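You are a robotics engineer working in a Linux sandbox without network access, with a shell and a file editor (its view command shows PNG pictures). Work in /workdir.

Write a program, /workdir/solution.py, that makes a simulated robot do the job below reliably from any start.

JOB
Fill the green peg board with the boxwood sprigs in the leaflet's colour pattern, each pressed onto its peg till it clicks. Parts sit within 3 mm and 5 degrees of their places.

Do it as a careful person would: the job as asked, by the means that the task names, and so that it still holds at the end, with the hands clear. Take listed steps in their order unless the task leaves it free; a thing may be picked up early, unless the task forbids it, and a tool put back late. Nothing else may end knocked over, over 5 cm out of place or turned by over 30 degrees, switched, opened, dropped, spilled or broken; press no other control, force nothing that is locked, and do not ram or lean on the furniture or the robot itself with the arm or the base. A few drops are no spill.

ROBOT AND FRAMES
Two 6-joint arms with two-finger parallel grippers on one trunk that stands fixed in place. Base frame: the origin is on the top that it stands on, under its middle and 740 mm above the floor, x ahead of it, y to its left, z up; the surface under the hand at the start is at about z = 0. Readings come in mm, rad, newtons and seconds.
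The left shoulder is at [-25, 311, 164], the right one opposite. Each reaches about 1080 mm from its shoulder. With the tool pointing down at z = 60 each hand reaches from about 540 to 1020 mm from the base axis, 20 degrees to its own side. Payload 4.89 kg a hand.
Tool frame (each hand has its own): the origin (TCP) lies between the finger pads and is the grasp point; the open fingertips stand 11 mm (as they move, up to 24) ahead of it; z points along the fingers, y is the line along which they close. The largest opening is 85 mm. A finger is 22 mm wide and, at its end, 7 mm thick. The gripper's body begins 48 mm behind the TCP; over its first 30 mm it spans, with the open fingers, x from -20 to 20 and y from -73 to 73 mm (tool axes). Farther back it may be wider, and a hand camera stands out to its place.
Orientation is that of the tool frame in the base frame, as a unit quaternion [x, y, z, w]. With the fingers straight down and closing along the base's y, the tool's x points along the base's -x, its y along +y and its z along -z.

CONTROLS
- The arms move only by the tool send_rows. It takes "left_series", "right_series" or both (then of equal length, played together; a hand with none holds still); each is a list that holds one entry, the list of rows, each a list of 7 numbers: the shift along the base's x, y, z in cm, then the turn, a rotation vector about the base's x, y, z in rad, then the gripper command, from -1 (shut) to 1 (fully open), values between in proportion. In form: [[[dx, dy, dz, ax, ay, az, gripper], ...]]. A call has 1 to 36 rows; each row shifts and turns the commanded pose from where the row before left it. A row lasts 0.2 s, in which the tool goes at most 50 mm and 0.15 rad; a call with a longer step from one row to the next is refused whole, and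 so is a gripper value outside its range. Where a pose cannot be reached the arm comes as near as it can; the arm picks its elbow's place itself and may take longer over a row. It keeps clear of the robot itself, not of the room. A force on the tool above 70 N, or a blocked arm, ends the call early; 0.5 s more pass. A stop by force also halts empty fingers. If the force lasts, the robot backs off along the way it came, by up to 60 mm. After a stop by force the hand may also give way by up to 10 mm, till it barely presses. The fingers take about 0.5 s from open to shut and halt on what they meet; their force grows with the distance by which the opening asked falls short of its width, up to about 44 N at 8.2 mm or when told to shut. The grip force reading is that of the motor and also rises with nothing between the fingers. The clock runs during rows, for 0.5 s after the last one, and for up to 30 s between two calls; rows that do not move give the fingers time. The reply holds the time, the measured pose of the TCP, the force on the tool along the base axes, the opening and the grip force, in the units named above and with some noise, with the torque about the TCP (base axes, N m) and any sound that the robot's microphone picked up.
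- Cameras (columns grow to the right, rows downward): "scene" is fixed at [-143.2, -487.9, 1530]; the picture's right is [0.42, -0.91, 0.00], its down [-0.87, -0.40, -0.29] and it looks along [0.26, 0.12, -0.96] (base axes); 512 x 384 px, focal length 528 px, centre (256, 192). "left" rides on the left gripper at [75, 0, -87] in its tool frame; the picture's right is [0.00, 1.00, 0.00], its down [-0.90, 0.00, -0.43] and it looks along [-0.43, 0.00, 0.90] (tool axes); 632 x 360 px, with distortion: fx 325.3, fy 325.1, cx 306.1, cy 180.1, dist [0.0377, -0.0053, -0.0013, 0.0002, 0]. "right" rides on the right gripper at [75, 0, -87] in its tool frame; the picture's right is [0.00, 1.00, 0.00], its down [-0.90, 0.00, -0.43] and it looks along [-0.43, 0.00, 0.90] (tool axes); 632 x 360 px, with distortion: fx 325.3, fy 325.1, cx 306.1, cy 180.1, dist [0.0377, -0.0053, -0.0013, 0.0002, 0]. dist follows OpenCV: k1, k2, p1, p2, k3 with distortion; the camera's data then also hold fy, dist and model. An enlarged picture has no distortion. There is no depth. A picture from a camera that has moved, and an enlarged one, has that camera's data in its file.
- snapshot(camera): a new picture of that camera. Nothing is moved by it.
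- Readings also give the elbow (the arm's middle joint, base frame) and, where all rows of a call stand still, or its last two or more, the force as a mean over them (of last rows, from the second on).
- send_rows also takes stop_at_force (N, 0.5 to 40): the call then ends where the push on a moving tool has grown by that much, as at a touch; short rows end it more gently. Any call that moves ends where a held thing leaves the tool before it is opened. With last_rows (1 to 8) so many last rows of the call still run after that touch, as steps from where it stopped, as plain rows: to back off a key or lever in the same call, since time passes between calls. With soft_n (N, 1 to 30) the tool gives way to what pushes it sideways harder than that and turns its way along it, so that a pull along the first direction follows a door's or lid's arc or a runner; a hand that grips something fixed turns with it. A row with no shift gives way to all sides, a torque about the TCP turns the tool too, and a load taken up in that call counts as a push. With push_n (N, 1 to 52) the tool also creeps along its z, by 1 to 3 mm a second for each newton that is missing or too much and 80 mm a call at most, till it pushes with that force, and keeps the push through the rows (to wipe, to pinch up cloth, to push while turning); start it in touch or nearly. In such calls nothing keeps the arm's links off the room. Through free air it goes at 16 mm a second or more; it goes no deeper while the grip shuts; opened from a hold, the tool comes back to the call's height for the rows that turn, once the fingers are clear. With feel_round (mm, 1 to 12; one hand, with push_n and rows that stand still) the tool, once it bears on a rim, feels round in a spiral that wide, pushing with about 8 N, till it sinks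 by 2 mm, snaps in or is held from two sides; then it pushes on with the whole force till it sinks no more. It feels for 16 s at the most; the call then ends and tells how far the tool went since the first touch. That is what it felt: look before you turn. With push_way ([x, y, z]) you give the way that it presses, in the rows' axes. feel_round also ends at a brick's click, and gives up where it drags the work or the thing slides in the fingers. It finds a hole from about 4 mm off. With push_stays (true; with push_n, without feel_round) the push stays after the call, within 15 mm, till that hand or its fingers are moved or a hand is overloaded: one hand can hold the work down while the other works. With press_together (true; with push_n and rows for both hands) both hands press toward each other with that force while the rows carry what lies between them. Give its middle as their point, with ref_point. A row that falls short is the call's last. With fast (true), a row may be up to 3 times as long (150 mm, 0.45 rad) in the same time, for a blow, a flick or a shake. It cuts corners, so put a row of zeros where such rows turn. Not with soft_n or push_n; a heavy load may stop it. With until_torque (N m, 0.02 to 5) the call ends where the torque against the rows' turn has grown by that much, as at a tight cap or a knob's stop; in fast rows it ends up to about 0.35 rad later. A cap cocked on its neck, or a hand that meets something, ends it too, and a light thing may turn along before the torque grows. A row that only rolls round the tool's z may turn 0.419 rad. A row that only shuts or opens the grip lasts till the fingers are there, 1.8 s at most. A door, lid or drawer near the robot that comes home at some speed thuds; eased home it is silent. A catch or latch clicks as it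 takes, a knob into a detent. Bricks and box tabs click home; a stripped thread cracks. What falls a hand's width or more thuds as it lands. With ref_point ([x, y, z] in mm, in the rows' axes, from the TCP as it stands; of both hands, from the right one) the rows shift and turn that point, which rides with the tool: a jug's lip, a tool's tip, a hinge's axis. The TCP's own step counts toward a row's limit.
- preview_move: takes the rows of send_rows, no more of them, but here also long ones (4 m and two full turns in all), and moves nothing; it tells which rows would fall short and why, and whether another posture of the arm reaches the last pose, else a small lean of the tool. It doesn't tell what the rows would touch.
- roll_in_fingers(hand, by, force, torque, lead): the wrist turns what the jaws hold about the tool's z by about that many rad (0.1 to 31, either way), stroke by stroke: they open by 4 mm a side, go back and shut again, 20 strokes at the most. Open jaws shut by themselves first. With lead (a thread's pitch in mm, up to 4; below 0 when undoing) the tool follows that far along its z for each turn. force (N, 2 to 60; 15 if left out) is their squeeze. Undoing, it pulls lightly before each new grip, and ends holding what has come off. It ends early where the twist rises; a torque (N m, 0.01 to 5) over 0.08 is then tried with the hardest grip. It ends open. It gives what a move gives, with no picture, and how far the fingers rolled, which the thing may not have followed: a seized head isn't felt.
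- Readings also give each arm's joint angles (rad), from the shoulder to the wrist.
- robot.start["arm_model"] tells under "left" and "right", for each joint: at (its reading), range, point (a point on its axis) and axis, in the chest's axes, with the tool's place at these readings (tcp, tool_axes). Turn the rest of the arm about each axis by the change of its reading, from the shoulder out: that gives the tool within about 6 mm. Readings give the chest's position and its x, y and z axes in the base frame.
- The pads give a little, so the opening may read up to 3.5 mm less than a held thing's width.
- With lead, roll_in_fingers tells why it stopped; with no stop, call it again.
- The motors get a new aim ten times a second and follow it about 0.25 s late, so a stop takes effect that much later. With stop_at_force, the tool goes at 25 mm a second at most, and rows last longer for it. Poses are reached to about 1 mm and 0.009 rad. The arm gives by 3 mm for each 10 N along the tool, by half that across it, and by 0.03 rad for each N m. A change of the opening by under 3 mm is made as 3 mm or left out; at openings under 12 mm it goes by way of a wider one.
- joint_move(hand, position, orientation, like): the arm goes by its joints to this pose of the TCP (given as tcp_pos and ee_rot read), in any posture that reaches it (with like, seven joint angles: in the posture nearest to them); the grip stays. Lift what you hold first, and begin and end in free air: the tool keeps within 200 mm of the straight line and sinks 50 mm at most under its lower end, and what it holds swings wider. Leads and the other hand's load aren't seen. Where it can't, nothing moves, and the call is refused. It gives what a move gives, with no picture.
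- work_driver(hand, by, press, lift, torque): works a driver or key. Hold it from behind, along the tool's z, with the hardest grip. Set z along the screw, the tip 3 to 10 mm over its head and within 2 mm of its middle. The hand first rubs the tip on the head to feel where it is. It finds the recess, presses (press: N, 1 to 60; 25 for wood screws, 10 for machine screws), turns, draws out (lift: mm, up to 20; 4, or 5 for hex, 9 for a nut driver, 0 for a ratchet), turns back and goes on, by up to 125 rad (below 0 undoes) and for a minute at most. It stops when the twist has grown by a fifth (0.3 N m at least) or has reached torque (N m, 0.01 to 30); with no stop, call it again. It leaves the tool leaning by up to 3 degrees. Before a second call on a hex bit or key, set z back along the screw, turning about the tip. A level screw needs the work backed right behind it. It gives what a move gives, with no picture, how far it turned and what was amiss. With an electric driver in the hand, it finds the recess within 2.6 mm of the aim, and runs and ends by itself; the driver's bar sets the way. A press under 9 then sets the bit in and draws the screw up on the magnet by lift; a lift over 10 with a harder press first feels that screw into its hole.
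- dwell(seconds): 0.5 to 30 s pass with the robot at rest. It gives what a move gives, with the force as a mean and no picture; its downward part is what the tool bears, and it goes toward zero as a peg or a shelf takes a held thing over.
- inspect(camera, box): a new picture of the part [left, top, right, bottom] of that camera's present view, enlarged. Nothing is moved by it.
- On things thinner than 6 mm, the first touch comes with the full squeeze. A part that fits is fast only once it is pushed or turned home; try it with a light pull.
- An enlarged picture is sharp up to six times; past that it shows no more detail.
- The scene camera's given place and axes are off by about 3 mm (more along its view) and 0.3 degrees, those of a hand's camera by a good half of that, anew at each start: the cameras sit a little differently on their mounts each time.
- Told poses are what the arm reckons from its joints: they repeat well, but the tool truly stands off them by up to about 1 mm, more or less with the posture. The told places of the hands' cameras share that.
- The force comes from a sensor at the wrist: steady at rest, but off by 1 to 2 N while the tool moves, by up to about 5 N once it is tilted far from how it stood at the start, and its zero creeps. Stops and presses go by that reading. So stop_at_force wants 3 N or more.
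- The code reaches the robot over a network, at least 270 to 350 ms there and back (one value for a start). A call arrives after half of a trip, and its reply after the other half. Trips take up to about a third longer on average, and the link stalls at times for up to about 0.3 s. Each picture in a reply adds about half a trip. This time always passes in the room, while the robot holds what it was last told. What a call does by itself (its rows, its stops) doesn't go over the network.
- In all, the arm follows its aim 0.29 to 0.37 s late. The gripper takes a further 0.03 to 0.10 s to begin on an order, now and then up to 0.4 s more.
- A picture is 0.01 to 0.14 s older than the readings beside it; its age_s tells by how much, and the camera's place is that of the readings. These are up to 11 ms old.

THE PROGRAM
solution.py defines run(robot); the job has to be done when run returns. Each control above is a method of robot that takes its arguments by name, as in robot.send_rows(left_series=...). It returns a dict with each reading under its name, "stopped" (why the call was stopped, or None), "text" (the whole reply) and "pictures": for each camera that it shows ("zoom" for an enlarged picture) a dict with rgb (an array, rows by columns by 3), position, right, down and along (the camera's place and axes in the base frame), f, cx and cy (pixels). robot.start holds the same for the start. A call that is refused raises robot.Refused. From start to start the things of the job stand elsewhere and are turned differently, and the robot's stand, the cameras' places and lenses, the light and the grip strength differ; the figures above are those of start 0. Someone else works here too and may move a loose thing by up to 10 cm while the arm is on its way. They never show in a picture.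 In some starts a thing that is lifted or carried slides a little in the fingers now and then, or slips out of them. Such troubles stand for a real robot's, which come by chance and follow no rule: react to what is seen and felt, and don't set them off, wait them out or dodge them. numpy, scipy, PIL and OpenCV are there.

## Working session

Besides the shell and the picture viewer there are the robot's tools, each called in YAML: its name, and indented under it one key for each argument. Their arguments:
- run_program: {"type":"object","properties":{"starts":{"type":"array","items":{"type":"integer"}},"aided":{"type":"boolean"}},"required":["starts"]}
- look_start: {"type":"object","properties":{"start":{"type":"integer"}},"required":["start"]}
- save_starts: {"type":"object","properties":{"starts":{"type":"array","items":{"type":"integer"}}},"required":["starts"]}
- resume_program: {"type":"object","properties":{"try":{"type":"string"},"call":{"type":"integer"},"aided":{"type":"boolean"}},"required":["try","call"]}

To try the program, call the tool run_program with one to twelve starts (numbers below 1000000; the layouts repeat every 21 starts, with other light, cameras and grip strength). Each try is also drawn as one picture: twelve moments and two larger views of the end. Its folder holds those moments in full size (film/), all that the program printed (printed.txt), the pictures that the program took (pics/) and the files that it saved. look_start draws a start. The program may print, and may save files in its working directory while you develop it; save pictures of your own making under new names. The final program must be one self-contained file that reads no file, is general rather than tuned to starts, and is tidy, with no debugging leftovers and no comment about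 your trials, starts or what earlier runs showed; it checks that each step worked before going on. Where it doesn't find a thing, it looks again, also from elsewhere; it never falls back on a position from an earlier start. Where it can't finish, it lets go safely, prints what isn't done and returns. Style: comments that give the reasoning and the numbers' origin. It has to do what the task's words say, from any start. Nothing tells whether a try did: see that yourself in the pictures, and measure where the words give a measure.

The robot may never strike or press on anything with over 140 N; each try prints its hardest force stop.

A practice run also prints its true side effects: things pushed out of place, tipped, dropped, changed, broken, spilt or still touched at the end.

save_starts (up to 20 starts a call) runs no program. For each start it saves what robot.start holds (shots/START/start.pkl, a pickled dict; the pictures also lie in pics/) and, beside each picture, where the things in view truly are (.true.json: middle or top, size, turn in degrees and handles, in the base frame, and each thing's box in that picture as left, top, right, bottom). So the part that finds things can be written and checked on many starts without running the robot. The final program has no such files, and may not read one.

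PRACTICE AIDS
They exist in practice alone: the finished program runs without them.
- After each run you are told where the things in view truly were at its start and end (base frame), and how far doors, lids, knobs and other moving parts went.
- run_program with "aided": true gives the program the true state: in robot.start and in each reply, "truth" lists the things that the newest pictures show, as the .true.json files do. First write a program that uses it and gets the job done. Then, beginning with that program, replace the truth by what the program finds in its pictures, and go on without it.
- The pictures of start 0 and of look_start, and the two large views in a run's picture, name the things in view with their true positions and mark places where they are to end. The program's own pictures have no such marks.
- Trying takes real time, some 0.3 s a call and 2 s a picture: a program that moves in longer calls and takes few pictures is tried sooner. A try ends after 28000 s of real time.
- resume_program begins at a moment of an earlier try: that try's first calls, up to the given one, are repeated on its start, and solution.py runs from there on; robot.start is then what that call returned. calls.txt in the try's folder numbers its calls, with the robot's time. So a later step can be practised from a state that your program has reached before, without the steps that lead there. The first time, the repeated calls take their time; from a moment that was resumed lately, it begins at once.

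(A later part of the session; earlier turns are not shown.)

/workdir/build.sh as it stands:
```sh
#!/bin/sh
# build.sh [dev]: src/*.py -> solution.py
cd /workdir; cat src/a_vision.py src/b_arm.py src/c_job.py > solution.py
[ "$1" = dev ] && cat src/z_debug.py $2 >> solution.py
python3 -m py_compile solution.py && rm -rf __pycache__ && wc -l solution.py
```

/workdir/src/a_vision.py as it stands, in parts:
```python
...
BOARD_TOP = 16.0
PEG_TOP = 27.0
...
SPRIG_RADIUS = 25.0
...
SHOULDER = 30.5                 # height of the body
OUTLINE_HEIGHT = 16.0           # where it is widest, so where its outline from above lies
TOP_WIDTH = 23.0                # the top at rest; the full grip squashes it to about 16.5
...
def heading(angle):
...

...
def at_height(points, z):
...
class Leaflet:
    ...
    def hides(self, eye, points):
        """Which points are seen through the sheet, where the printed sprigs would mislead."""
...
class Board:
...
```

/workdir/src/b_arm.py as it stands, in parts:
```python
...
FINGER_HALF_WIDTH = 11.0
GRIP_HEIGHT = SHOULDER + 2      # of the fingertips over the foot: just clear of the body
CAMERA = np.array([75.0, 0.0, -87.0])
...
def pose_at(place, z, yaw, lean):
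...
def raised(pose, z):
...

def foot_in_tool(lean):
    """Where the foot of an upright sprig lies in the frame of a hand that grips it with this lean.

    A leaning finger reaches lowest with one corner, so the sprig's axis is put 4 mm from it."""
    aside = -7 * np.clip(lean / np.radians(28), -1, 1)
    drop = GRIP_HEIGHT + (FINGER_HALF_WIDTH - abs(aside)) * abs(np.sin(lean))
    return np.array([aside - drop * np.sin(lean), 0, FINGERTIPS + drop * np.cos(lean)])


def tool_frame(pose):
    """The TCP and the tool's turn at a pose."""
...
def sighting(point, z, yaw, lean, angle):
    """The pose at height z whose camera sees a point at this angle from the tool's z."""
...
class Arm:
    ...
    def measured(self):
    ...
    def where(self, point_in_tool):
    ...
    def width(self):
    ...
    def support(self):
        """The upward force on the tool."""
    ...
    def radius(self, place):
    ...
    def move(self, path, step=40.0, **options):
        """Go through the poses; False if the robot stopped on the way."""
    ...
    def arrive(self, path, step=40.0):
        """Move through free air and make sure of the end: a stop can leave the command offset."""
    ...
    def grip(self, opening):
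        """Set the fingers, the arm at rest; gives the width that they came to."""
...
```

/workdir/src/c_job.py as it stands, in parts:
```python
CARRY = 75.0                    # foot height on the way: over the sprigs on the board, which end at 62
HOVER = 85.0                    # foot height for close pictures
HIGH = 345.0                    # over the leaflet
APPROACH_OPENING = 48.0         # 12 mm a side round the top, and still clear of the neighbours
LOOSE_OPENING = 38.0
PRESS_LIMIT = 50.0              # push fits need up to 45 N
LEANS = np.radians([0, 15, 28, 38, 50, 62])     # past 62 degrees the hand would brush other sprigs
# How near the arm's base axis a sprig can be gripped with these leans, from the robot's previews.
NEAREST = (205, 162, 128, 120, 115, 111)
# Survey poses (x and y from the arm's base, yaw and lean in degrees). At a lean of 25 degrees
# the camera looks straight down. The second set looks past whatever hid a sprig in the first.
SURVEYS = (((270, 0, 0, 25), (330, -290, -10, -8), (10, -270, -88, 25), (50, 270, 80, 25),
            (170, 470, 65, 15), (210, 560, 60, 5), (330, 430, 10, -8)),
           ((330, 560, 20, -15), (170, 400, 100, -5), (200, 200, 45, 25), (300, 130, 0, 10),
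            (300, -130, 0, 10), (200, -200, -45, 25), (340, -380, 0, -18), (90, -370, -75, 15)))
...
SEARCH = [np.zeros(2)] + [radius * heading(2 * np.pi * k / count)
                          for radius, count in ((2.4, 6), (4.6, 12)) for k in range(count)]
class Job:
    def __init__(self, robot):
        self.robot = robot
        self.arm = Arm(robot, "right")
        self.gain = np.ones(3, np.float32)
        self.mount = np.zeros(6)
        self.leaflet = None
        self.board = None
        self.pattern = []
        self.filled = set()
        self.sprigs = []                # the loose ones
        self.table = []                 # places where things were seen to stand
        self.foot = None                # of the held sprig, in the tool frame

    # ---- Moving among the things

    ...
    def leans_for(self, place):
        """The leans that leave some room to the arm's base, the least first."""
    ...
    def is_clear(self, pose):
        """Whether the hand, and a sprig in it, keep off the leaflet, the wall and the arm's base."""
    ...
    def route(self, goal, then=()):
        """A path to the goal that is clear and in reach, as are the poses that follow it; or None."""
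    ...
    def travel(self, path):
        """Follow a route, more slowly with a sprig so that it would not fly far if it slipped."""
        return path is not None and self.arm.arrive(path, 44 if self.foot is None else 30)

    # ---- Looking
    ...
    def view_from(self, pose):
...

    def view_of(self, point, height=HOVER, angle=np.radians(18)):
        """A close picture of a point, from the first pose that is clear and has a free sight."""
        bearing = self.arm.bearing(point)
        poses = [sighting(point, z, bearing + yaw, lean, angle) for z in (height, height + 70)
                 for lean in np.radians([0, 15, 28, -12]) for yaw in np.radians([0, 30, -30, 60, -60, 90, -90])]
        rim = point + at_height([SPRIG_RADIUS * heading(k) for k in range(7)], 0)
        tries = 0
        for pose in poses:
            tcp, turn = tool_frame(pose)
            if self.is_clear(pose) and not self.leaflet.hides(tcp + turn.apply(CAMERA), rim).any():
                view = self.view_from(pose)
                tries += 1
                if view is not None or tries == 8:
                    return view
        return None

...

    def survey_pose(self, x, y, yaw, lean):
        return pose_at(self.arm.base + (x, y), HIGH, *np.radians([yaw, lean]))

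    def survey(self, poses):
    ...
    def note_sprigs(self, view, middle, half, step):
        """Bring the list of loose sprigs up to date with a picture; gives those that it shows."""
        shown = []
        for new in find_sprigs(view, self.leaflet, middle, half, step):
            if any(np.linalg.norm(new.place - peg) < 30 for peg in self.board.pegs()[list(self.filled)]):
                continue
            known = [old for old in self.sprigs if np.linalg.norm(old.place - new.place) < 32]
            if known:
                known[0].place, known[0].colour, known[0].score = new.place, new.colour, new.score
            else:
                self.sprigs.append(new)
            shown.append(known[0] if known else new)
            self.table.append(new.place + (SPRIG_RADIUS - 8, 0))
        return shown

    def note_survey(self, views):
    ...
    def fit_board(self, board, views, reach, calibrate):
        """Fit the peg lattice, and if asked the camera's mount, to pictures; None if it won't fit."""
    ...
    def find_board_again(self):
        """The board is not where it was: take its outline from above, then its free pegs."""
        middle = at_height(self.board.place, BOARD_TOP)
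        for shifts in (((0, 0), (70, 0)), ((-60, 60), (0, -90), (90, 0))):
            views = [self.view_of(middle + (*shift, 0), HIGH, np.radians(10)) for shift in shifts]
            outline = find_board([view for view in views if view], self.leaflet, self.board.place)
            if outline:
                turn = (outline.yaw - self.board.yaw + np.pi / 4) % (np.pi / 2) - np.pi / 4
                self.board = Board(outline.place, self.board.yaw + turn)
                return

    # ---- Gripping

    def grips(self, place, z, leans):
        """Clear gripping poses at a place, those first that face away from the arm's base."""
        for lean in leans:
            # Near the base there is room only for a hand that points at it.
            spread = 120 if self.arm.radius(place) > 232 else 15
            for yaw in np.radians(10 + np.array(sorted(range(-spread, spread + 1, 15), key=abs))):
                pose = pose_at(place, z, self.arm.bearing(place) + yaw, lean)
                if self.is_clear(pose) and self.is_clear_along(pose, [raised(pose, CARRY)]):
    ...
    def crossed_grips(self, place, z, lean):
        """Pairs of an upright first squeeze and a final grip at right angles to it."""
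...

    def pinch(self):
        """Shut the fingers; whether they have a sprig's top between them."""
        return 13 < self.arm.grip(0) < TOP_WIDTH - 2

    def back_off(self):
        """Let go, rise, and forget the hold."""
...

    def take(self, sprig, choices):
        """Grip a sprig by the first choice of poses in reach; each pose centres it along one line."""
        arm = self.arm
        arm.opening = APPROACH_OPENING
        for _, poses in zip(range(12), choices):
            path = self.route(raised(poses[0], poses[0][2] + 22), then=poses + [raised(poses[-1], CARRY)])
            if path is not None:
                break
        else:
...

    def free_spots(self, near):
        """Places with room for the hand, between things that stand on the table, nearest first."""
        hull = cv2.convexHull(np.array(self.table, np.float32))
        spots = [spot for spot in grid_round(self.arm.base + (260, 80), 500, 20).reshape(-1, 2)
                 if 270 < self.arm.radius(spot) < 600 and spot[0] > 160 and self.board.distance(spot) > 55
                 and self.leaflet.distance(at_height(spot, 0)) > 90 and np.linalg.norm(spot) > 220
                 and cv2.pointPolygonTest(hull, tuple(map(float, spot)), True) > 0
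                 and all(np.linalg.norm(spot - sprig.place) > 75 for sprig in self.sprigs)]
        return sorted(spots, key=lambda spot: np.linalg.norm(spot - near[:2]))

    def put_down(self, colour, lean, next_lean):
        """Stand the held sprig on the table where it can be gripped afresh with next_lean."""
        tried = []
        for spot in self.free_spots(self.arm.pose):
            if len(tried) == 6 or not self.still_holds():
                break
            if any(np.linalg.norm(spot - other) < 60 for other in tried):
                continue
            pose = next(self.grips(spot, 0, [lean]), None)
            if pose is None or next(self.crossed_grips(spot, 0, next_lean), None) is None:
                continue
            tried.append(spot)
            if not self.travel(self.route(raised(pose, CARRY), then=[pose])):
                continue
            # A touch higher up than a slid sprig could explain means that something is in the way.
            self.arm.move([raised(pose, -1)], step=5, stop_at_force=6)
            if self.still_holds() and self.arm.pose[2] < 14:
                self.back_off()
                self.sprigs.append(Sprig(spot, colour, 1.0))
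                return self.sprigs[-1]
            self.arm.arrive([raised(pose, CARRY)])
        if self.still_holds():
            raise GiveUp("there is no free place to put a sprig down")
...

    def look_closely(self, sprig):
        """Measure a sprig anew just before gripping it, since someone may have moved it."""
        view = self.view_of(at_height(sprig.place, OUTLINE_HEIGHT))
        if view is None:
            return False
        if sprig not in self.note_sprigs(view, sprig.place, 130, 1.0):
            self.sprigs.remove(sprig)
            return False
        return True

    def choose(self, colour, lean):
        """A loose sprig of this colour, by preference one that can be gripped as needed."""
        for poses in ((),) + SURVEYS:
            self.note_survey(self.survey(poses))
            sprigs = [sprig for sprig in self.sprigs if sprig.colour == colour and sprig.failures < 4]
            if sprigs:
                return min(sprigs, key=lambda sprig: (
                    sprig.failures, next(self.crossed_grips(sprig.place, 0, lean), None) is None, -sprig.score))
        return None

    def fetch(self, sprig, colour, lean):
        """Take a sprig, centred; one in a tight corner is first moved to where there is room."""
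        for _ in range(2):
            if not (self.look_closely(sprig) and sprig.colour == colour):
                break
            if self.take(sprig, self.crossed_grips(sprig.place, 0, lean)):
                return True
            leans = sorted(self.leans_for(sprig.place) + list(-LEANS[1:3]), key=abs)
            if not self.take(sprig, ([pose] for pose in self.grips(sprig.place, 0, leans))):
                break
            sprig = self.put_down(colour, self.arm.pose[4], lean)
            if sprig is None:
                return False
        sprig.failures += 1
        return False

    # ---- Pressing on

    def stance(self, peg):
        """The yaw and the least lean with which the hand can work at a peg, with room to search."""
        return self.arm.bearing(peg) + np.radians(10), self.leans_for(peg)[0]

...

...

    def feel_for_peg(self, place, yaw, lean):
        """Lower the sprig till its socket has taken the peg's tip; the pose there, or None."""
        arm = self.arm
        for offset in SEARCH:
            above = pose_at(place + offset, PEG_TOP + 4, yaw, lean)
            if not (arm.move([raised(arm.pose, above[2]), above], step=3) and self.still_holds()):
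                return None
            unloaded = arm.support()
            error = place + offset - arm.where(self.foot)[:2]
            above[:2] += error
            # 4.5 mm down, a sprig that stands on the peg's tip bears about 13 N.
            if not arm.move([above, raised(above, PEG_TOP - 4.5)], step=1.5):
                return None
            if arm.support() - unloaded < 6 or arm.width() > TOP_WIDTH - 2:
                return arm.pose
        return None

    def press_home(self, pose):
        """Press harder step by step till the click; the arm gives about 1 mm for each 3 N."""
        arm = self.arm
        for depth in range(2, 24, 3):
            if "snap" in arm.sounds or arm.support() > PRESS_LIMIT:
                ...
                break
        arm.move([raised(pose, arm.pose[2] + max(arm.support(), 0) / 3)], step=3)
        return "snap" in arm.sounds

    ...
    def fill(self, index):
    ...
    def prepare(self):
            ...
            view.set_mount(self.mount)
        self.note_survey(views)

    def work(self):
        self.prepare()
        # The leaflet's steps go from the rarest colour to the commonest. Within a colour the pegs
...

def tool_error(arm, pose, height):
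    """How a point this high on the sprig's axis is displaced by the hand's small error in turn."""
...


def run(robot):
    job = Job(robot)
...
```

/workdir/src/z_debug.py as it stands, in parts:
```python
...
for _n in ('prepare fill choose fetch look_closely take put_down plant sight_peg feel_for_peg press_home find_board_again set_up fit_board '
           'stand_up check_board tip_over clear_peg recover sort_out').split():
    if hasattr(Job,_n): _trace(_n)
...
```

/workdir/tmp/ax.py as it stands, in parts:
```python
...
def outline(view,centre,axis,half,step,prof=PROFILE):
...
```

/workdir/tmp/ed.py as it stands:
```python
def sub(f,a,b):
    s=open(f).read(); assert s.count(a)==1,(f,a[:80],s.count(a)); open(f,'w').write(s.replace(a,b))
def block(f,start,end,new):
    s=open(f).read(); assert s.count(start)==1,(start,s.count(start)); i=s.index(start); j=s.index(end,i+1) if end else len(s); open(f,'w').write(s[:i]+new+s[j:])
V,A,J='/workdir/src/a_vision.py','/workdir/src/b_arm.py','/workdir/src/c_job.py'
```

```bash
cd /workdir && cp -r src src_bak1 && cat > tmp/e1.py <<'E'
from ed import *
sub(J,'''NEAREST = (205, 162, 128, 120, 115, 111)
''','''NEAREST = (205, 162, 128, 120, 115, 111)
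BASE_ROOM = 138.0               # nearer than 123 a sprig catches on the base as it is lifted or lowered
''')
sub(J,'''        self.table = []                 # places where things were seen to stand
''','''        self.table = []                 # places where things were seen to stand
        self.blanks = []                # places where a close look found no sprig
        self.falls = []                 # places over which a sprig left the fingers
''')
sub(J,'''        return path is not None and self.arm.arrive(path, 44 if self.foot is None else 30)
''','''        arrived = path is not None and self.arm.arrive(path, 44 if self.foot is None else 30)
        self.still_holds()
        return arrived

    def still_holds(self):
        if self.foot is not None and self.arm.width() < 10:
            self.foot = None
            self.falls.append(self.arm.pose[:2])
        return self.foot is not None
''')
block(J,'    def view_of(self','    def survey_pose','''    def view_of(self, point, height=HOVER, angle=np.radians(18), leans=(0, 15, 28, -12), yaw=0.0):
        """A picture of a point, from the first pose that is clear and has a free sight."""
        yaws = self.arm.bearing(point) + np.array(sorted(np.radians(range(-90, 91, 30)), key=lambda k: abs(k - yaw)))
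        poses = [sighting(point, z, yaw, lean, angle)
                 for z in (height, height + 70) for lean in np.radians(leans) for yaw in yaws]
        rim = point + at_height([SPRIG_RADIUS * heading(k) for k in range(7)], 0)
        tries = 0
        for pose in poses:
            tcp, turn = tool_frame(pose)
            if self.is_clear(pose) and not self.leaflet.hides(tcp + turn.apply(CAMERA), rim).any():
                view = self.view_from(pose)
                tries += 1
                if view is not None or tries == 8:
                    return view
        return None

    def stereo_views(self, point, height):
        """Pictures from nearly straight over a point, about a sixth of their distance apart."""
        first = self.view_of(point, height, np.radians(18), leans=(18, 0, 32, -12))
        if first is None:
            return []
        middle, spread = self.arm.pose, (first.eye[2] - point[2]) / 6
        poses = [pose_at(middle[:2] + spread * heading(middle[3] + k * np.pi / 2), *middle[2:]) for k in range(4)]
        views = [self.view_from(pose) for pose in poses if self.is_clear(pose)]
        return [first] + [view for view in views if view is not None]

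''')
sub(J,'''            else:
                self.sprigs.append(new)
''','''            else:
                new.failures = sum(np.linalg.norm(new.place - blank) < 25 for blank in self.blanks)
                self.sprigs.append(new)
''')
sub(J,'''    # ---- Gripping
''','''    def make_room(self):
        """Slide the board by a peg if its near row is too close to the arm's base."""
        for _ in range(2):
            pegs = self.board.pegs()
            lack = BASE_ROOM + 3 - min(map(self.arm.radius, pegs))
            if lack < 8:
                return
            # Drawn by a peg on the line through its middle, and ahead of it, the board doesn't turn.
            bearing = self.arm.bearing(self.board.place)
            peg = min(pegs, key=lambda peg: np.linalg.norm(peg - self.board.place - 50 * heading(bearing)))
            for pose in self.grips(peg, BOARD_TOP + 3 - GRIP_HEIGHT, self.leans_for(peg)):
                end = pose_at(peg + lack * heading(bearing), *pose[2:])
                path = self.route(raised(pose, 10), then=[pose, end]) if self.is_clear(end) else None
                if path is not None:
                    self.arm.opening = LOOSE_OPENING
                    if self.travel(path) and self.arm.move([pose], step=5, stop_at_force=8):
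                        self.arm.grip(0)
                        self.arm.move([end], step=3)
                    self.back_off()
                    self.find_board_again()
                    break

    # ---- Gripping
''')
sub(J,'''                self.board = Board(outline.place, self.board.yaw + turn)
                return
''','''                board = Board(outline.place, self.board.yaw + turn)
                self.board = self.fit_board(board, [view for view in views if view], 10, calibrate=False) or board
                return
''')
block(J,'    def take(self','    def free_spots','''    def approach(self, choices):
        """The first choice of gripping poses that is in reach, and the path to just above them."""
        for _, poses in zip(range(12), choices):
            path = self.route(raised(poses[0], poses[0][2] + 22), then=poses + [raised(poses[-1], CARRY)])
            if path is not None:
                return path, poses
        return None

    def take(self, sprig, path, poses):
        """Grip a sprig by its top; each of the poses centres it along one line."""
        arm = self.arm
        arm.opening = APPROACH_OPENING
        if not (self.travel(path) and arm.move(poses[:1], step=5, stop_at_force=8)):
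            self.back_off()
            return False
        lines = []
        for pose in poses:
            if lines:
                arm.grip(LOOSE_OPENING)
            if not ((not lines or arm.move([pose])) and self.pinch()):
                self.back_off()
                return False
            # The top now lies in the plane midway between the pads.
            lines.append((heading(pose[3] + np.pi / 2), arm.where(foot_in_tool(pose[4], SHOULDER + 7))[:2]))
        if len(lines) == 1:
            lines.append((heading(pose[3]), sprig.place))
        axis = np.linalg.solve([normal for normal, _ in lines], [normal @ point for normal, point in lines])
        tcp, turn = arm.measured()
        self.foot = turn.inv().apply(at_height(axis, pose[2]) - tcp) * (1, 0, 1)
        self.sprigs.remove(sprig)
        self.draw_from_base()
        return True

    def draw_from_base(self):
        """Take a sprig that was gripped at the foot of the arm's base outward before it is lifted."""
        low = raised(self.arm.pose, self.arm.pose[2] + 3)
        lack = BASE_ROOM - self.arm.radius(low)
        if lack > 0:
            end = pose_at(low[:2] + lack * heading(self.arm.bearing(low)), *low[2:])
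            self.arm.move([low, end], step=5, stop_at_force=8)

''')
sub(A,'''def foot_in_tool(lean):
    """Where the foot of an upright sprig lies in the frame of a hand that grips it with this lean.

    A leaning finger reaches lowest with one corner, so the sprig's axis is put 4 mm from it."""
    aside = -7 * np.clip(lean / np.radians(28), -1, 1)
    drop = GRIP_HEIGHT + (FINGER_HALF_WIDTH - abs(aside)) * abs(np.sin(lean))
''','''def foot_in_tool(lean, above=0.0):
    """Where an upright sprig's foot, or a point above it, lies in a hand that grips with this lean.

    A leaning finger reaches lowest with one corner, so the sprig's axis is put 4 mm from it."""
    aside = -7 * np.clip(lean / np.radians(28), -1, 1)
    drop = GRIP_HEIGHT - above + (FINGER_HALF_WIDTH - abs(aside)) * abs(np.sin(lean))
''')
block(J,'def tool_error','def run(robot)','')
sub(J,'''            if pose is None or next(self.crossed_grips(spot, 0, next_lean), None) is None:
                continue
''','''            # The sprig will be found a little off the spot, so there has to be room to spare.
            if pose is None or not self.has_room(spot, next_lean) or not self.has_room(spot + (10, 0), next_lean):
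                continue
''')
sub(J,'''    def pinch(self):''','''    def has_room(self, place, lean):
        return next(self.crossed_grips(place, 0, lean), None) is not None

    def pinch(self):''')
block(J,'    def look_closely','    # ---- Pressing on','''    def look_closely(self, sprig):
        """Measure a sprig anew just before gripping it, since someone may have moved it."""
        yaw = np.radians((0, 60, -60, 90)[sprig.failures % 4])      # past whatever misled the last look
        view = self.view_of(at_height(sprig.place, OUTLINE_HEIGHT), yaw=yaw)
        if view is None:
            return False
        if sprig not in self.note_sprigs(view, sprig.place, 130, 1.0):
            self.sprigs.remove(sprig)
            self.blanks.append(sprig.place)
            return False
        return True

    def choose(self, colour, lean):
        """A loose sprig of this colour, by preference one that can be gripped as needed."""
        for poses in ((),) + SURVEYS:
            self.note_survey(self.survey(poses))
            sprigs = [sprig for sprig in self.sprigs if sprig.colour == colour and sprig.failures < 4]
            if sprigs:
                return min(sprigs, key=lambda sprig: (
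                    sprig.failures, not self.has_room(sprig.place, lean), -sprig.score))
        return None

    def fetch(self, sprig, colour, lean):
        """Take a sprig, centred; one in a tight corner is first moved to where there is room."""
        for _ in range(2):
            if not (self.look_closely(sprig) and sprig.colour == colour):
                break
            leans = sorted(self.leans_for(sprig.place) + list(-LEANS[1:3]), key=abs)
            plan = (self.approach(self.crossed_grips(sprig.place, 0, lean))
                    or self.approach([pose] for pose in self.grips(sprig.place, 0, leans)))
            if not (plan and self.take(sprig, *plan)):
                break
            if len(plan[1]) == 2:
                return True
            sprig = self.put_down(colour, self.arm.pose[4], lean)
            if sprig is None:
                return False
        sprig.failures += 1
        return False

''')
block(J,'    def feel_for_peg','    def press_home','''    def feel_for_peg(self, place, yaw, lean):
        """Lower the sprig till its socket has taken the peg's tip; the pose there, or None."""
        arm = self.arm
        unloaded = arm.support()
        error = arm.pose[:2] - arm.where(self.foot)[:2]
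        tip = PEG_TOP
        for offset in SEARCH:
            above = pose_at(place + offset + error, tip + 4, yaw, lean)
            # 4.5 mm down, a sprig that stands on the peg's tip bears about 13 N.
            if not (arm.move([raised(arm.pose, above[2]), above], step=3)
                    and arm.move([raised(above, tip - 4.5)], step=1.5) and self.still_holds()):
                return None
            load = arm.support() - unloaded
            # Once the peg is 3 mm in, the top swells and pushes the fingers apart.
            if load < 6 or arm.width() > TOP_WIDTH - 2 or "snap" in arm.sounds:
                return arm.pose
            # A sprig that has slid down in the fingers meets the tip sooner.
            tip = max(PEG_TOP, arm.pose[2] + load / STIFFNESS)
        return None

''')
sub(J,'''        """Press harder step by step till the click; the arm gives about 1 mm for each 3 N."""''','''        """Press harder step by step till the click, then ease off."""''')
sub(J,"max(arm.support(), 0) / 3)","max(arm.support(), 0) / STIFFNESS)")
sub(J,'''PRESS_LIMIT = 50.0 ''','''STIFFNESS = 3.0                 # of the arm along the tool, in N/mm
PRESS_LIMIT = 50.0 ''')
sub(J,'''        self.note_survey(views)

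    def work''','''        self.note_survey(views)
        self.make_room()

    def work''')
E
cd tmp && python3 e1.py && cd .. && ./build.sh dev && grep -n "make_room" -n src/c_job.py
```

```text
1123 solution.py
240:    def make_room(self):
522:        self.make_room()
```

```bash
cd /workdir && cat > tmp/e2.py <<'E'
from ed import *
sub(J,'''        error = arm.pose[:2] - arm.where(self.foot)[:2]
''','')
sub(J,'''            above = pose_at(place + offset + error, tip + 4, yaw, lean)
            # 4.5 mm down, a sprig that stands on the peg's tip bears about 13 N.
            if not (arm.move([raised(arm.pose, above[2]), above], step=3)
                    and arm.move([raised(above, tip - 4.5)], step=1.5) and self.still_holds()):
                return None
''','''            above = pose_at(place + offset, tip + 4, yaw, lean)
            if not (arm.move([raised(arm.pose, above[2]), above], step=3) and self.still_holds()):
                return None
            above[:2] += place + offset - arm.where(self.foot)[:2]
            # 4.5 mm down, a sprig that stands on the peg's tip bears about 13 N.
            if not (arm.move([above, raised(above, tip - 4.5)], step=1.5) and self.still_holds()):
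                return None
''')
sub('/workdir/src/z_debug.py',"'stand_up check_board","'make_room stand_up check_board")
E
cd tmp && python3 e2.py && cd .. && cat > tmp/x5.py <<'E'
import pickle
def _things(r): return [t for t in (r['truth']['things'] if isinstance(r['truth'],dict) else r['truth']) if t['name']=='boxwood sprig']
def _work(self):
    self.prepare(); arm=self.arm; rng=np.random.default_rng(int(self.robot.start['right_tcp_pos'][2]*10)); out=[]
    def record(colour,at):
        self.foot=None; self.robot.dwell(seconds=2); arm.opening=85
        wide=self.stereo_views(np.r_[at[:2]+rng.normal(0,20,2),30],HIGH-60); r=self.robot.snapshot(camera='right')
        allT=_things(r)
        T=[t for t in allT if all(np.linalg.norm(t['centre'][:2]-p)>14 or t['tilt']>20 for p in [s.place for s in self.sprigs]+list(self.board.pegs()[list(self.filled)])) and all(np.linalg.norm(np.array(t['centre'][:2])-o['true']['centre'][:2])>14 for o in out)]
        if not T: print('DROP none'); return
        t=min(T,key=lambda t:np.linalg.norm(t['centre'][:2]-at[:2])); print('DROP',colour,at,t)
        vs=self.stereo_views(np.array(t['centre'])+np.r_[rng.normal(0,5,2),0],HOVER)
        out.append(dict(colour=colour,true=t,all=allT,at=at,wide=[v.picture for v in wide],views=[v.picture for v in vs],gain=self.gain,mount=self.mount,board=(self.board.place,self.board.yaw),leaflet=(self.leaflet.place,self.leaflet.yaw),
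             loose=[(s.place,s.colour) for s in self.sprigs],planted=[(i,self.pattern[i]) for i in self.filled],others=[(o['true']['centre'],o['colour']) for o in out]))
        pickle.dump(out,open('drops.pkl','wb')); return t
    def get(colour):
        for _ in range(3):
            s=self.choose(colour,0)
            if s is not None and self.fetch(s,colour,0): return True
    for k,colour in enumerate(('white','green','yellow','green','white')):
        if not get(colour): continue
        spots=[p for p in self.free_spots(np.array([330,-120])) if all(np.linalg.norm(p-o['true']['centre'][:2])>90 for o in out)]
        for p in spots[:6]:
            pose=pose_at(p,CARRY,arm.bearing(p)+rng.uniform(-.6,.6),np.radians(rng.choice([0,15,35,50,62])))
            if self.travel(self.route(pose)): break
        arm.move([raised(pose,rng.uniform(45,75))]); arm.grip(60); record(colour,pose)
    for i in (11,8,9,15,14,7,16):
        self.fill(i)
    for colour,off in (('green',(-63,57)),('yellow',(-20,20)),('green',(50,-10)),('green',(-70,-20))):
        if not get(colour): continue
        pose=pose_at(self.board.place+off,HOVER,0,0.3)
        self.travel(self.route(pose)); arm.grip(60); record(colour,pose)
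Job.work=_work
E
./build.sh dev tmp/x5.py
```

```text
1157 solution.py
```

run_program:
  starts: [47,44]
  aided: true

```text
start 47: the program ran to its end; ended at 937 s after 626 calls; force stops 0; side effects: none; picture: runs/024_start47/film.png
truly, at the start (base frame, mm): boxwood sprig middle [467.0, -572.0, 23.0], turned -174.0 degrees; boxwood sprig middle [434.0, -663.0, 23.0], turned -167.0 degrees; boxwood sprig middle [80.0, -306.0, 23.0], turned -87.0 degrees; boxwood sprig middle [350.0, -580.0, 23.0], turned 0.0 degrees; boxwood sprig middle [247.0, -688.0, 23.0], turned -23.0 degrees; boxwood sprig middle [383.0, -181.0, 23.0], turned -70.0 degrees; boxwood sprig middle [333.0, -670.0, 23.0], turned 74.0 degrees; boxwood sprig middle [291.0, -789.0, 23.0], turned 11.0 degrees; boxwood sprig middle [554.0, -626.0, 23.0], turned 134.0 degrees; boxwood sprig middle [567.0, -779.0, 23.0], turned -2.0 degrees; boxwood sprig middle [143.0, -669.0, 23.0], turned -155.0 degrees; boxwood sprig middle [93.0, -781.0, 23.0], turned 101.0 degrees; boxwood sprig middle [284.0, -51.0, 23.0], turned -26.0 degrees; boxwood sprig middle [388.0, -809.0, 23.0], turned -4.0 degrees; boxwood sprig middle [221.0, -595.0, 23.0], turned -178.0 degrees; boxwood sprig middle [186.0, -29.0, 23.0], turned -70.0 degrees
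truly, at the end (base frame, mm): boxwood sprig middle [231.0, -471.0, 39.0], turned -58.0 degrees; boxwood sprig middle [236.0, -384.0, 65.0], turned -180.0 degrees; boxwood sprig middle [217.0, -358.0, 39.0], turned 74.0 degrees; boxwood sprig middle [247.0, -688.0, 23.0], turned -23.0 degrees; boxwood sprig middle [229.0, 1.0, 24.0], turned -97.0 degrees; boxwood sprig middle [284.0, -439.0, 40.0], turned 158.0 degrees; boxwood sprig middle [310.0, -346.0, 39.0], turned 103.0 degrees; boxwood sprig middle [612.0, -599.0, 23.0], turned 132.0 degrees; boxwood sprig middle [267.0, -380.0, 39.0], turned 90.0 degrees; boxwood sprig middle [224.0, -415.0, 39.0], turned -55.0 degrees; boxwood sprig middle [324.0, -459.0, 39.0], turned -166.0 degrees; boxwood sprig middle [282.0, -230.0, 21.0], turned 7.0 degrees; boxwood sprig middle [317.0, -403.0, 39.0], turned 66.0 degrees; boxwood sprig middle [185.0, -131.0, 24.0], turned -116.0 degrees; boxwood sprig middle [337.0, -203.0, 21.0], turned -120.0 degrees; boxwood sprig middle [450.0, -409.0, 32.0], turned 30.0 degrees

start 44: the program ran to its end; ended at 962 s after 634 calls; force stops 1, the hardest at 70 N; side effects: none; picture: runs/024_start44/film.png
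truly, at the start (base frame, mm): boxwood sprig middle [447.0, -633.0, 23.0], turned -68.0 degrees; boxwood sprig middle [662.0, -758.0, 23.0], turned 71.0 degrees; boxwood sprig middle [468.0, 56.0, 23.0], turned -57.0 degrees; boxwood sprig middle [344.0, -630.0, 23.0], turned 23.0 degrees; boxwood sprig middle [264.0, -710.0, 23.0], turned -118.0 degrees; boxwood sprig middle [374.0, -3.0, 23.0], turned 172.0 degrees; boxwood sprig middle [600.0, -602.0, 23.0], turned 107.0 degrees; boxwood sprig middle [169.0, -749.0, 23.0], turned 84.0 degrees; boxwood sprig middle [279.0, -795.0, 23.0], turned 146.0 degrees; boxwood sprig middle [344.0, -710.0, 23.0], turned 144.0 degrees; boxwood sprig middle [390.0, -262.0, 23.0], turned 11.0 degrees; boxwood sprig middle [439.0, -790.0, 23.0], turned 88.0 degrees; boxwood sprig middle [236.0, -630.0, 23.0], turned 157.0 degrees; boxwood sprig middle [349.0, -104.0, 23.0], turned -169.0 degrees; boxwood sprig middle [278.0, -234.0, 23.0], turned -89.0 degrees; boxwood sprig middle [545.0, -33.0, 23.0], turned -85.0 degrees
truly, at the end (base frame, mm): boxwood sprig middle [436.0, -123.0, 21.0], turned 106.0 degrees; boxwood sprig middle [662.0, -758.0, 23.0], turned 71.0 degrees; boxwood sprig middle [168.0, -352.0, 21.0], turned 34.0 degrees; boxwood sprig middle [326.0, -228.0, 21.0], turned 180.0 degrees; boxwood sprig middle [339.0, -179.0, 21.0], turned -168.0 degrees; boxwood sprig middle [266.0, -165.0, 24.0], turned 47.0 degrees; boxwood sprig middle [268.0, -481.0, 40.0], turned -29.0 degrees; boxwood sprig middle [227.0, -475.0, 39.0], turned 136.0 degrees; boxwood sprig middle [321.0, -474.0, 39.0], turned -164.0 degrees; boxwood sprig middle [273.0, -389.0, 39.0], turned 126.0 degrees; boxwood sprig middle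 [281.0, -439.0, 46.0], turned 93.0 degrees; boxwood sprig middle [134.0, -523.0, 23.0], turned -16.0 degrees; boxwood sprig middle [368.0, 22.0, 21.0], turned 24.0 degrees; boxwood sprig middle [320.0, -417.0, 39.0], turned 137.0 degrees; boxwood sprig middle [226.0, -418.0, 39.0], turned -152.0 degrees; boxwood sprig middle [413.0, -497.0, 37.0], turned 46.0 degrees
```

```bash
cd /workdir; for s in 47 44; do cp runs/024_start$s/drops.pkl data/stereo$s.pkl; python3 tmp/sum.py runs/024_start$s | cut -c1-300; grep DROP runs/024_start$s/printed.txt | cut -c1-220; done; grep -n -A40 "> make_room" runs/024_start47/printed.txt | grep -v TRUE | cut -c1-200 | head -50
```

```text
== runs/024_start47
< prepare None Board(  ([ 295.04, -393.28]), yaw= (-0.004226665796557497)) Leaflet(  ([ 460.73, -312.46]), yaw= (0.029232770686335265)) mount [ 0.97 -1.2 -1.38] [-0.15 0.01 0.01] ggggywygyygywygggg n=18 [yellow[ 92. -780.] s=0.91 f=0, green[ 142. -668.] s=0.68
fill 11: TILTED[282.0,-230.0,21.0]1247.0 TILTED[337.0,-203.0,21.0]124-120.0 Lyellow[ 319. -102.] T [-0.36 0. 0.3 ] lean0.26 TILTED[282.0,-230.0,21.0]1247.0 TILTED[337.0,-203.0,21.0]124-120.0 dev [-0.26 -0.74] probes2(2.0,-0.2) snap@7.5 homeT
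fill 8: TILTED[282.0,-230.0,21.0]1247.0 TILTED[337.0,-203.0,21.0]124-120.0 Lyellow[ 387. -810.] T [ 0.17 -0. 0.9 ] lean0.00 TILTED[282.0,-230.0,21.0]1247.0 TILTED[337.0,-203.0,21.0]124-120.0 dev [ 0.65 -1.08] probes1(-0.7,0.2) snap@8.3 homeT
fill 9: TILTED[282.0,-230.0,21.0]1247.0 TILTED[337.0,-203.0,21.0]124-120.0 Lyellow[ 553. -626.] Tfail TILTED[282.0,-230.0,21.0]1247.0 TILTED[337.0,-203.0,21.0]124-120.0 Lyellow[ 93. -781.] T [ 0.04 -0. 0.7 ] lean0.00 TILTED[282.0,-230.0,21.0]1247.0 TILTED[337.0,-203.0,21.0]124-120.0 dev [-0.39 -0.62
fill 15: TILTED[282.0,-230.0,21.0]1247.0 TILTED[337.0,-203.0,21.0]124-120.0 Lgreen[ 142. -669.] T [ 0. -0. 0.28] lean0.49 TILTED[282.0,-230.0,21.0]1247.0 TILTED[337.0,-203.0,21.0]124-120.0 dev [-0.27 -0.09] probes2(2.1,0.2) snap@6.3 homeT
fill 14: TILTED[282.0,-230.0,21.0]1247.0 TILTED[337.0,-203.0,21.0]124-120.0 Lgreen[ 349. -580.] T [-0.28 0. 0.21] lean0.26 TILTED[282.0,-230.0,21.0]1247.0 TILTED[337.0,-203.0,21.0]124-120.0 dev [ 0.4 -1.34] probes1(0.1,0.3) snap@5.5 homeT
fill 7: TILTED[282.0,-230.0,21.0]1247.0 TILTED[337.0,-203.0,21.0]124-120.0 Lgreen[ 290. -790.] T [ 0.1 -0. 0.3] lean0.00 TILTED[282.0,-230.0,21.0]1247.0 TILTED[337.0,-203.0,21.0]124-120.0 dev [-0.57 -1.22] probes1(0.1,-0.1) snap@5.7 homeT
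fill 16: TILTED[282.0,-230.0,21.0]1247.0 TILTED[337.0,-203.0,21.0]124-120.0 Lgreen[ 467. -573.] T [-0.12 -0. 0.67] lean0.49 TILTED[282.0,-230.0,21.0]1247.0 TILTED[337.0,-203.0,21.0]124-120.0 dev [-0.02 -0.03] probes2(3.0,0.1) snap@6.1 homeT
 TILTED[282.0,-230.0,21.0]1247.0 TILTED[337.0,-203.0,21.0]124-120.0 Lgreen[ 434. -664.] T [0.38 0. 0.4 ] TILTED[282.0,-230.0,21.0]1247.0 TILTED[282.0,-230.0,21.0]1247.0 TILTED[282.0,-230.0,21.0]1247.0 TILTED[282.0,-230.0,21.0]1247.0 TILTED[282.0,-230.0,21.0]1247.0 TILTED[282.0,-230.0,21.0]1247.0 TIL
 REAL 621 cpu 9
DROP white [ 320.   -120.     75.      0.54    0.87] {'name': 'boxwood sprig', 'centre': [286.0, -224.0, 21.0], 'size': [50.0, 50.0, 46.0], 'yaw': 16.0, 'tilt': 124, 'foot_top_z': [-18.0, 59.0]}
DROP green [ 320.   -120.     75.      1.38    0.26] {'name': 'boxwood sprig', 'centre': [337.0, -203.0, 21.0], 'size': [50.0, 50.0, 46.0], 'yaw': -120.0, 'tilt': 124, 'foot_top_z': [-22.0, 63.0]}
DROP yellow [ 320.   -100.     75.      1.38    0.  ] {'name': 'boxwood sprig', 'centre': [319.0, -100.0, 23.0], 'size': [50.0, 50.0, 46.0], 'yaw': 109.0, 'tilt': 0, 'foot_top_z': [0.0, 46.0]}
DROP green [ 220.   -120.     75.      0.87    0.87] {'name': 'boxwood sprig', 'centre': [185.0, -131.0, 24.0], 'size': [50.0, 50.0, 46.0], 'yaw': -116.0, 'tilt': 46, 'foot_top_z': [-10.0, 57.0]}
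DROP white [400.   -20.    75.     0.5    0.26] {'name': 'boxwood sprig', 'centre': [229.0, 1.0, 24.0], 'size': [50.0, 50.0, 46.0], 'yaw': -97.0, 'tilt': 50, 'foot_top_z': [-18.0, 66.0]}
DROP green [ 228.59 -337.96   85.      0.      0.3 ] {'name': 'boxwood sprig', 'centre': [215.0, -338.0, 65.0], 'size': [50.0, 50.0, 46.0], 'yaw': 169.0, 'tilt': 33, 'foot_top_z': [27.0, 104.0]}
DROP yellow [ 271.59 -374.96   85.      0.      0.3 ] {'name': 'boxwood sprig', 'centre': [257.0, -399.0, 40.0], 'size': [50.0, 50.0, 46.0], 'yaw': 151.0, 'tilt': 50, 'foot_top_z': [-2.0, 82.0]}
DROP green [ 341.59 -404.96   85.      0.      0.3 ] {'name': 'boxwood sprig', 'centre': [612.0, -599.0, 23.0], 'size': [50.0, 50.0, 46.0], 'yaw': 132.0, 'tilt': 0, 'foot_top_z': [0.0, 46.0]}
DROP green [ 221.59 -414.96   85.      0.      0.3 ] {'name': 'boxwood sprig', 'centre': [224.0, -415.0, 39.0], 'size': [50.0, 50.0, 46.0], 'yaw': -55.0, 'tilt': 0, 'foot_top_z': [16.0, 62.0]}
== runs/024_start44
< prepare None Board(  ([ 323.24, -445.08]), yaw= (-0.0020192743285474043)) Leaflet(  ([ 497.26, -306.91]), yaw= (-0.11525083082634223)) mount [-2. -3.12 -4.21] [-0.14 0.32 0.15] ggggywygyygywygggg n=18 [yellow[ 136. -520.] s=0.97 f=0, green[ 170. -748.] s=0.8
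fill 11: TILTED[436.0,-123.0,21.0]124106.0 TILTED[339.0,-184.0,21.0]124-147.0 TILTED[368.0,22.0,21.0]12424.0 Lyellow[ 432. -717.] T [ 0.14 -0. 0.1 ] lean0.00 TILTED[436.0,-123.0,21.0]124106.0 TILTED[323.0,-237.0,21.0]124161.0 TILTED[339.0,-184.0,21.0]124-147.0 TILTED[368.0,22.0,21.0]12424.0 dev [-0.
fill 8: TILTED[436.0,-123.0,21.0]124106.0 TILTED[339.0,-184.0,21.0]124-147.0 TILTED[368.0,22.0,21.0]12424.0 Lyellow[ 439. -791.] T [ 0.31 -0. -0. ] lean0.00 TILTED[436.0,-123.0,21.0]124106.0 TILTED[323.0,-237.0,21.0]124161.0 TILTED[339.0,-184.0,21.0]124-147.0 TILTED[368.0,22.0,21.0]12424.0 dev [-0.6
fill 9: TILTED[436.0,-123.0,21.0]124106.0 TILTED[339.0,-184.0,21.0]124-147.0 TILTED[368.0,22.0,21.0]12424.0 Lyellow[ 279. -795.] T [-0.1 -0. 0.5] lean0.00 TILTED[436.0,-123.0,21.0]124106.0 TILTED[339.0,-184.0,21.0]124-147.0 TILTED[368.0,22.0,21.0]12424.0 dev [-1.13 -0.83] probes1(-0.1,0.1) snap@16.3
fill 15: TILTED[436.0,-123.0,21.0]124106.0 TILTED[339.0,-184.0,21.0]124-147.0 TILTED[368.0,22.0,21.0]12424.0 Lgreen[ 235. -630.] T [-0.16 0. 0.18] lean0.49 TILTED[436.0,-123.0,21.0]124106.0 TILTED[323.0,-237.0,21.0]124161.0 TILTED[339.0,-184.0,21.0]124-147.0 TILTED[368.0,22.0,21.0]12424.0 dev [-0.23
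fill 14: TILTED[436.0,-123.0,21.0]124106.0 TILTED[339.0,-184.0,21.0]124-147.0 TILTED[368.0,22.0,21.0]12424.0 Lgreen[545. -33.] T [ 0.18 -0. 0.64] lean0.26 TILTED[436.0,-123.0,21.0]124106.0 TILTED[323.0,-237.0,21.0]124161.0 TILTED[339.0,-184.0,21.0]124-147.0 TILTED[368.0,22.0,21.0]12424.0 dev [ 1.5 -
fill 7: TILTED[436.0,-123.0,21.0]124106.0 TILTED[323.0,-237.0,21.0]124161.0 TILTED[339.0,-184.0,21.0]124-147.0 TILTED[368.0,22.0,21.0]12424.0 Lgreen[ 273. -234.] T [ 0.3 0. -0. ] lean0.00 TILTED[436.0,-123.0,21.0]124106.0 TILTED[323.0,-236.0,21.0]124161.0 TILTED[339.0,-184.0,21.0]124-147.0 TILTED[36
fill 16: TILTED[436.0,-123.0,21.0]124106.0 TILTED[339.0,-184.0,21.0]124-147.0 TILTED[368.0,22.0,21.0]12424.0 Lgreen[ 169. -748.] T [ 0.16 0. -0.09] lean0.26 TILTED[436.0,-123.0,21.0]124106.0 TILTED[323.0,-236.0,21.0]124161.0 TILTED[339.0,-184.0,21.0]124-147.0 TILTED[368.0,22.0,21.0]12424.0 dev [0.75
 TILTED[436.0,-123.0,21.0]124106.0 TILTED[339.0,-184.0,21.0]124-147.0 TILTED[368.0,22.0,21.0]12424.0 Lgreen[468. 55.] T [-0.27 -0. 0.6 ] TILTED[436.0,-123.0,21.0]124106.0 TILTED[168.0,-352.0,21.0]12434.0 TILTED[323.0,-236.0,21.0]124161.0 TILTED[339.0,-184.0,21.0]124-147.0 TILTED[368.0,22.0,21.0]1242
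 REAL 602 cpu 9
DROP white [ 340.   -180.     75.      1.12    1.08] {'name': 'boxwood sprig', 'centre': [289.0, -164.0, 24.0], 'size': [50.0, 50.0, 46.0], 'yaw': 72.0, 'tilt': 50, 'foot_top_z': [-15.0, 62.0]}
DROP green [ 380.   -180.     75.      1.14    0.61] {'name': 'boxwood sprig', 'centre': [323.0, -236.0, 21.0], 'size': [50.0, 50.0, 46.0], 'yaw': 159.0, 'tilt': 124, 'foot_top_z': [-22.0, 63.0]}
DROP yellow [ 400.   -160.     75.      1.21    0.61] {'name': 'boxwood sprig', 'centre': [339.0, -184.0, 21.0], 'size': [50.0, 50.0, 46.0], 'yaw': -147.0, 'tilt': 124, 'foot_top_z': [-18.0, 59.0]}
DROP green [420.   -80.    75.     0.37   0.87] {'name': 'boxwood sprig', 'centre': [436.0, -123.0, 21.0], 'size': [50.0, 50.0, 46.0], 'yaw': 106.0, 'tilt': 124, 'foot_top_z': [-18.0, 59.0]}
DROP white [400.   -40.    75.     0.5    0.87] {'name': 'boxwood sprig', 'centre': [368.0, 22.0, 21.0], 'size': [50.0, 50.0, 46.0], 'yaw': 24.0, 'tilt': 124, 'foot_top_z': [-18.0, 59.0]}
DROP green [ 257.65 -389.46   85.      0.      0.3 ] {'name': 'boxwood sprig', 'centre': [168.0, -352.0, 21.0], 'size': [50.0, 50.0, 46.0], 'yaw': 34.0, 'tilt': 124, 'foot_top_z': [-18.0, 59.0]}
DROP yellow [ 300.65 -426.46   85.      0.      0.3 ] {'name': 'boxwood sprig', 'centre': [266.0, -447.0, 41.0], 'size': [50.0, 50.0, 46.0], 'yaw': 24.0, 'tilt': 68, 'foot_top_z': [4.0, 78.0]}
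DROP green [ 370.65 -456.46   85.      0.      0.3 ] {'name': 'boxwood sprig', 'centre': [413.0, -497.0, 37.0], 'size': [50.0, 50.0, 46.0], 'yaw': 46.0, 'tilt': 124, 'foot_top_z': [-2.0, 75.0]}
DROP green [ 250.65 -466.46   85.      0.      0.3 ] {'name': 'boxwood sprig', 'centre': [268.0, -481.0, 40.0], 'size': [50.0, 50.0, 46.0], 'yaw': -29.0, 'tilt': 50, 'foot_top_z': [-2.0, 82.0]}
64:   > make_room
65-      #45 t=71.2 n=16 [320.0, -394.5, 67.7] F [0.3, 0.8, 0.3] T [-0.13, 0.03, 0.0] w 37.8  
67-      #46 t=73.5 n=6 [320.2, -395.1, 43.0] F [0.2, 0.7, 0.2] T [-0.09, 0.02, 0.0] w 37.8  
69-      #47 t=75.1 n=2 [320.1, -394.9, 43.2] F [-0.9, 1.6, 1.0] T [-0.07, 0.1, 0.03] w 4.7  
71-      #48 t=78.7 n=9 [342.3, -393.3, 42.8] F [-0.2, 0.7, -1.3] T [-0.13, -0.06, 0.01] w 4.7  
73-      #49 t=81.2 n=2 [342.4, -393.4, 42.8] F [0.5, 0.2, -0.1] T [-0.04, 0.08, -0.01] w 37.8  
75-      #50 t=83.0 n=4 [342.1, -392.8, 141.5] F [0.6, 0.6, -0.3] T [-0.09, 0.08, -0.01] w 37.8  
77-      > find_board_again
78-         #52 t=86.0 n=8 [265.0, -396.1, 401.2] F [0.9, 0.4, -0.1] T [-0.06, 0.15, 0.0] w 84.6  
80-         #53 snapshot
82-         #55 t=88.5 n=3 [335.6, -395.5, 400.8] F [0.5, 0.2, -0.3] T [-0.04, 0.06, 0.01] w 84.6  
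84-         #56 snapshot
86-         > fit_board Board(place=array([ 294.09, -393.76]), yaw=np.float64(2.672287304633647e-16)) [View, View] 10
87-         < fit_board Board(place=array([ 295.04, -393.28]), yaw=np.float64(-0.004226665796557497)) 
88-      < find_board_again None 
89-   < make_room None 
90-< prepare None Board(place=array([ 295.04, -393.28]), yaw=np.float64(-0.004226665796557497)) Leaflet(place=array([ 460.73, -312.46]), yaw=np.float64(0.029232770686335265)) mount [ 0.97 -1.2  -1.38]
91-> choose white 0
92-< choose white[286. -52.] s=0.95 f=0 
93-> fetch white[286. -52.] s=0.95 f=0 white 0
94-   > look_closely white[286. -52.] s=0.95 f=0
95-      #58 t=93.1 n=12 [287.9, -47.9, 142.1] F [0.8, -0.1, -0.5] T [0.0, 0.1, 0.0] w 84.6  
97-      #59 snapshot
99-   < look_closely True white[283. -54.] s=0.98 f=0
100-   > take white[283. -54.] s=0.98 f=0 [[283.   -54.    75.    -0.37   0.  ], [283.   -54.    22.    -0.37   0.  ]] [[283.   -54.     0.    -0.37   0.  ], [283.  -54.    0.    1.2   0. ]]
101-      #61 t=98.3 n=15 [282.5, -53.9, 78.9] F [0.4, 0.1, -0.3] T [-0.02, 0.05, 0.01] w 48.0  
103-      #62 t=100.5 n=6 [282.6, -53.8, 57.1] F [0.4, 0.4, 0.0] T [-0.07, 0.06, 0.0] w 48.0  
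```

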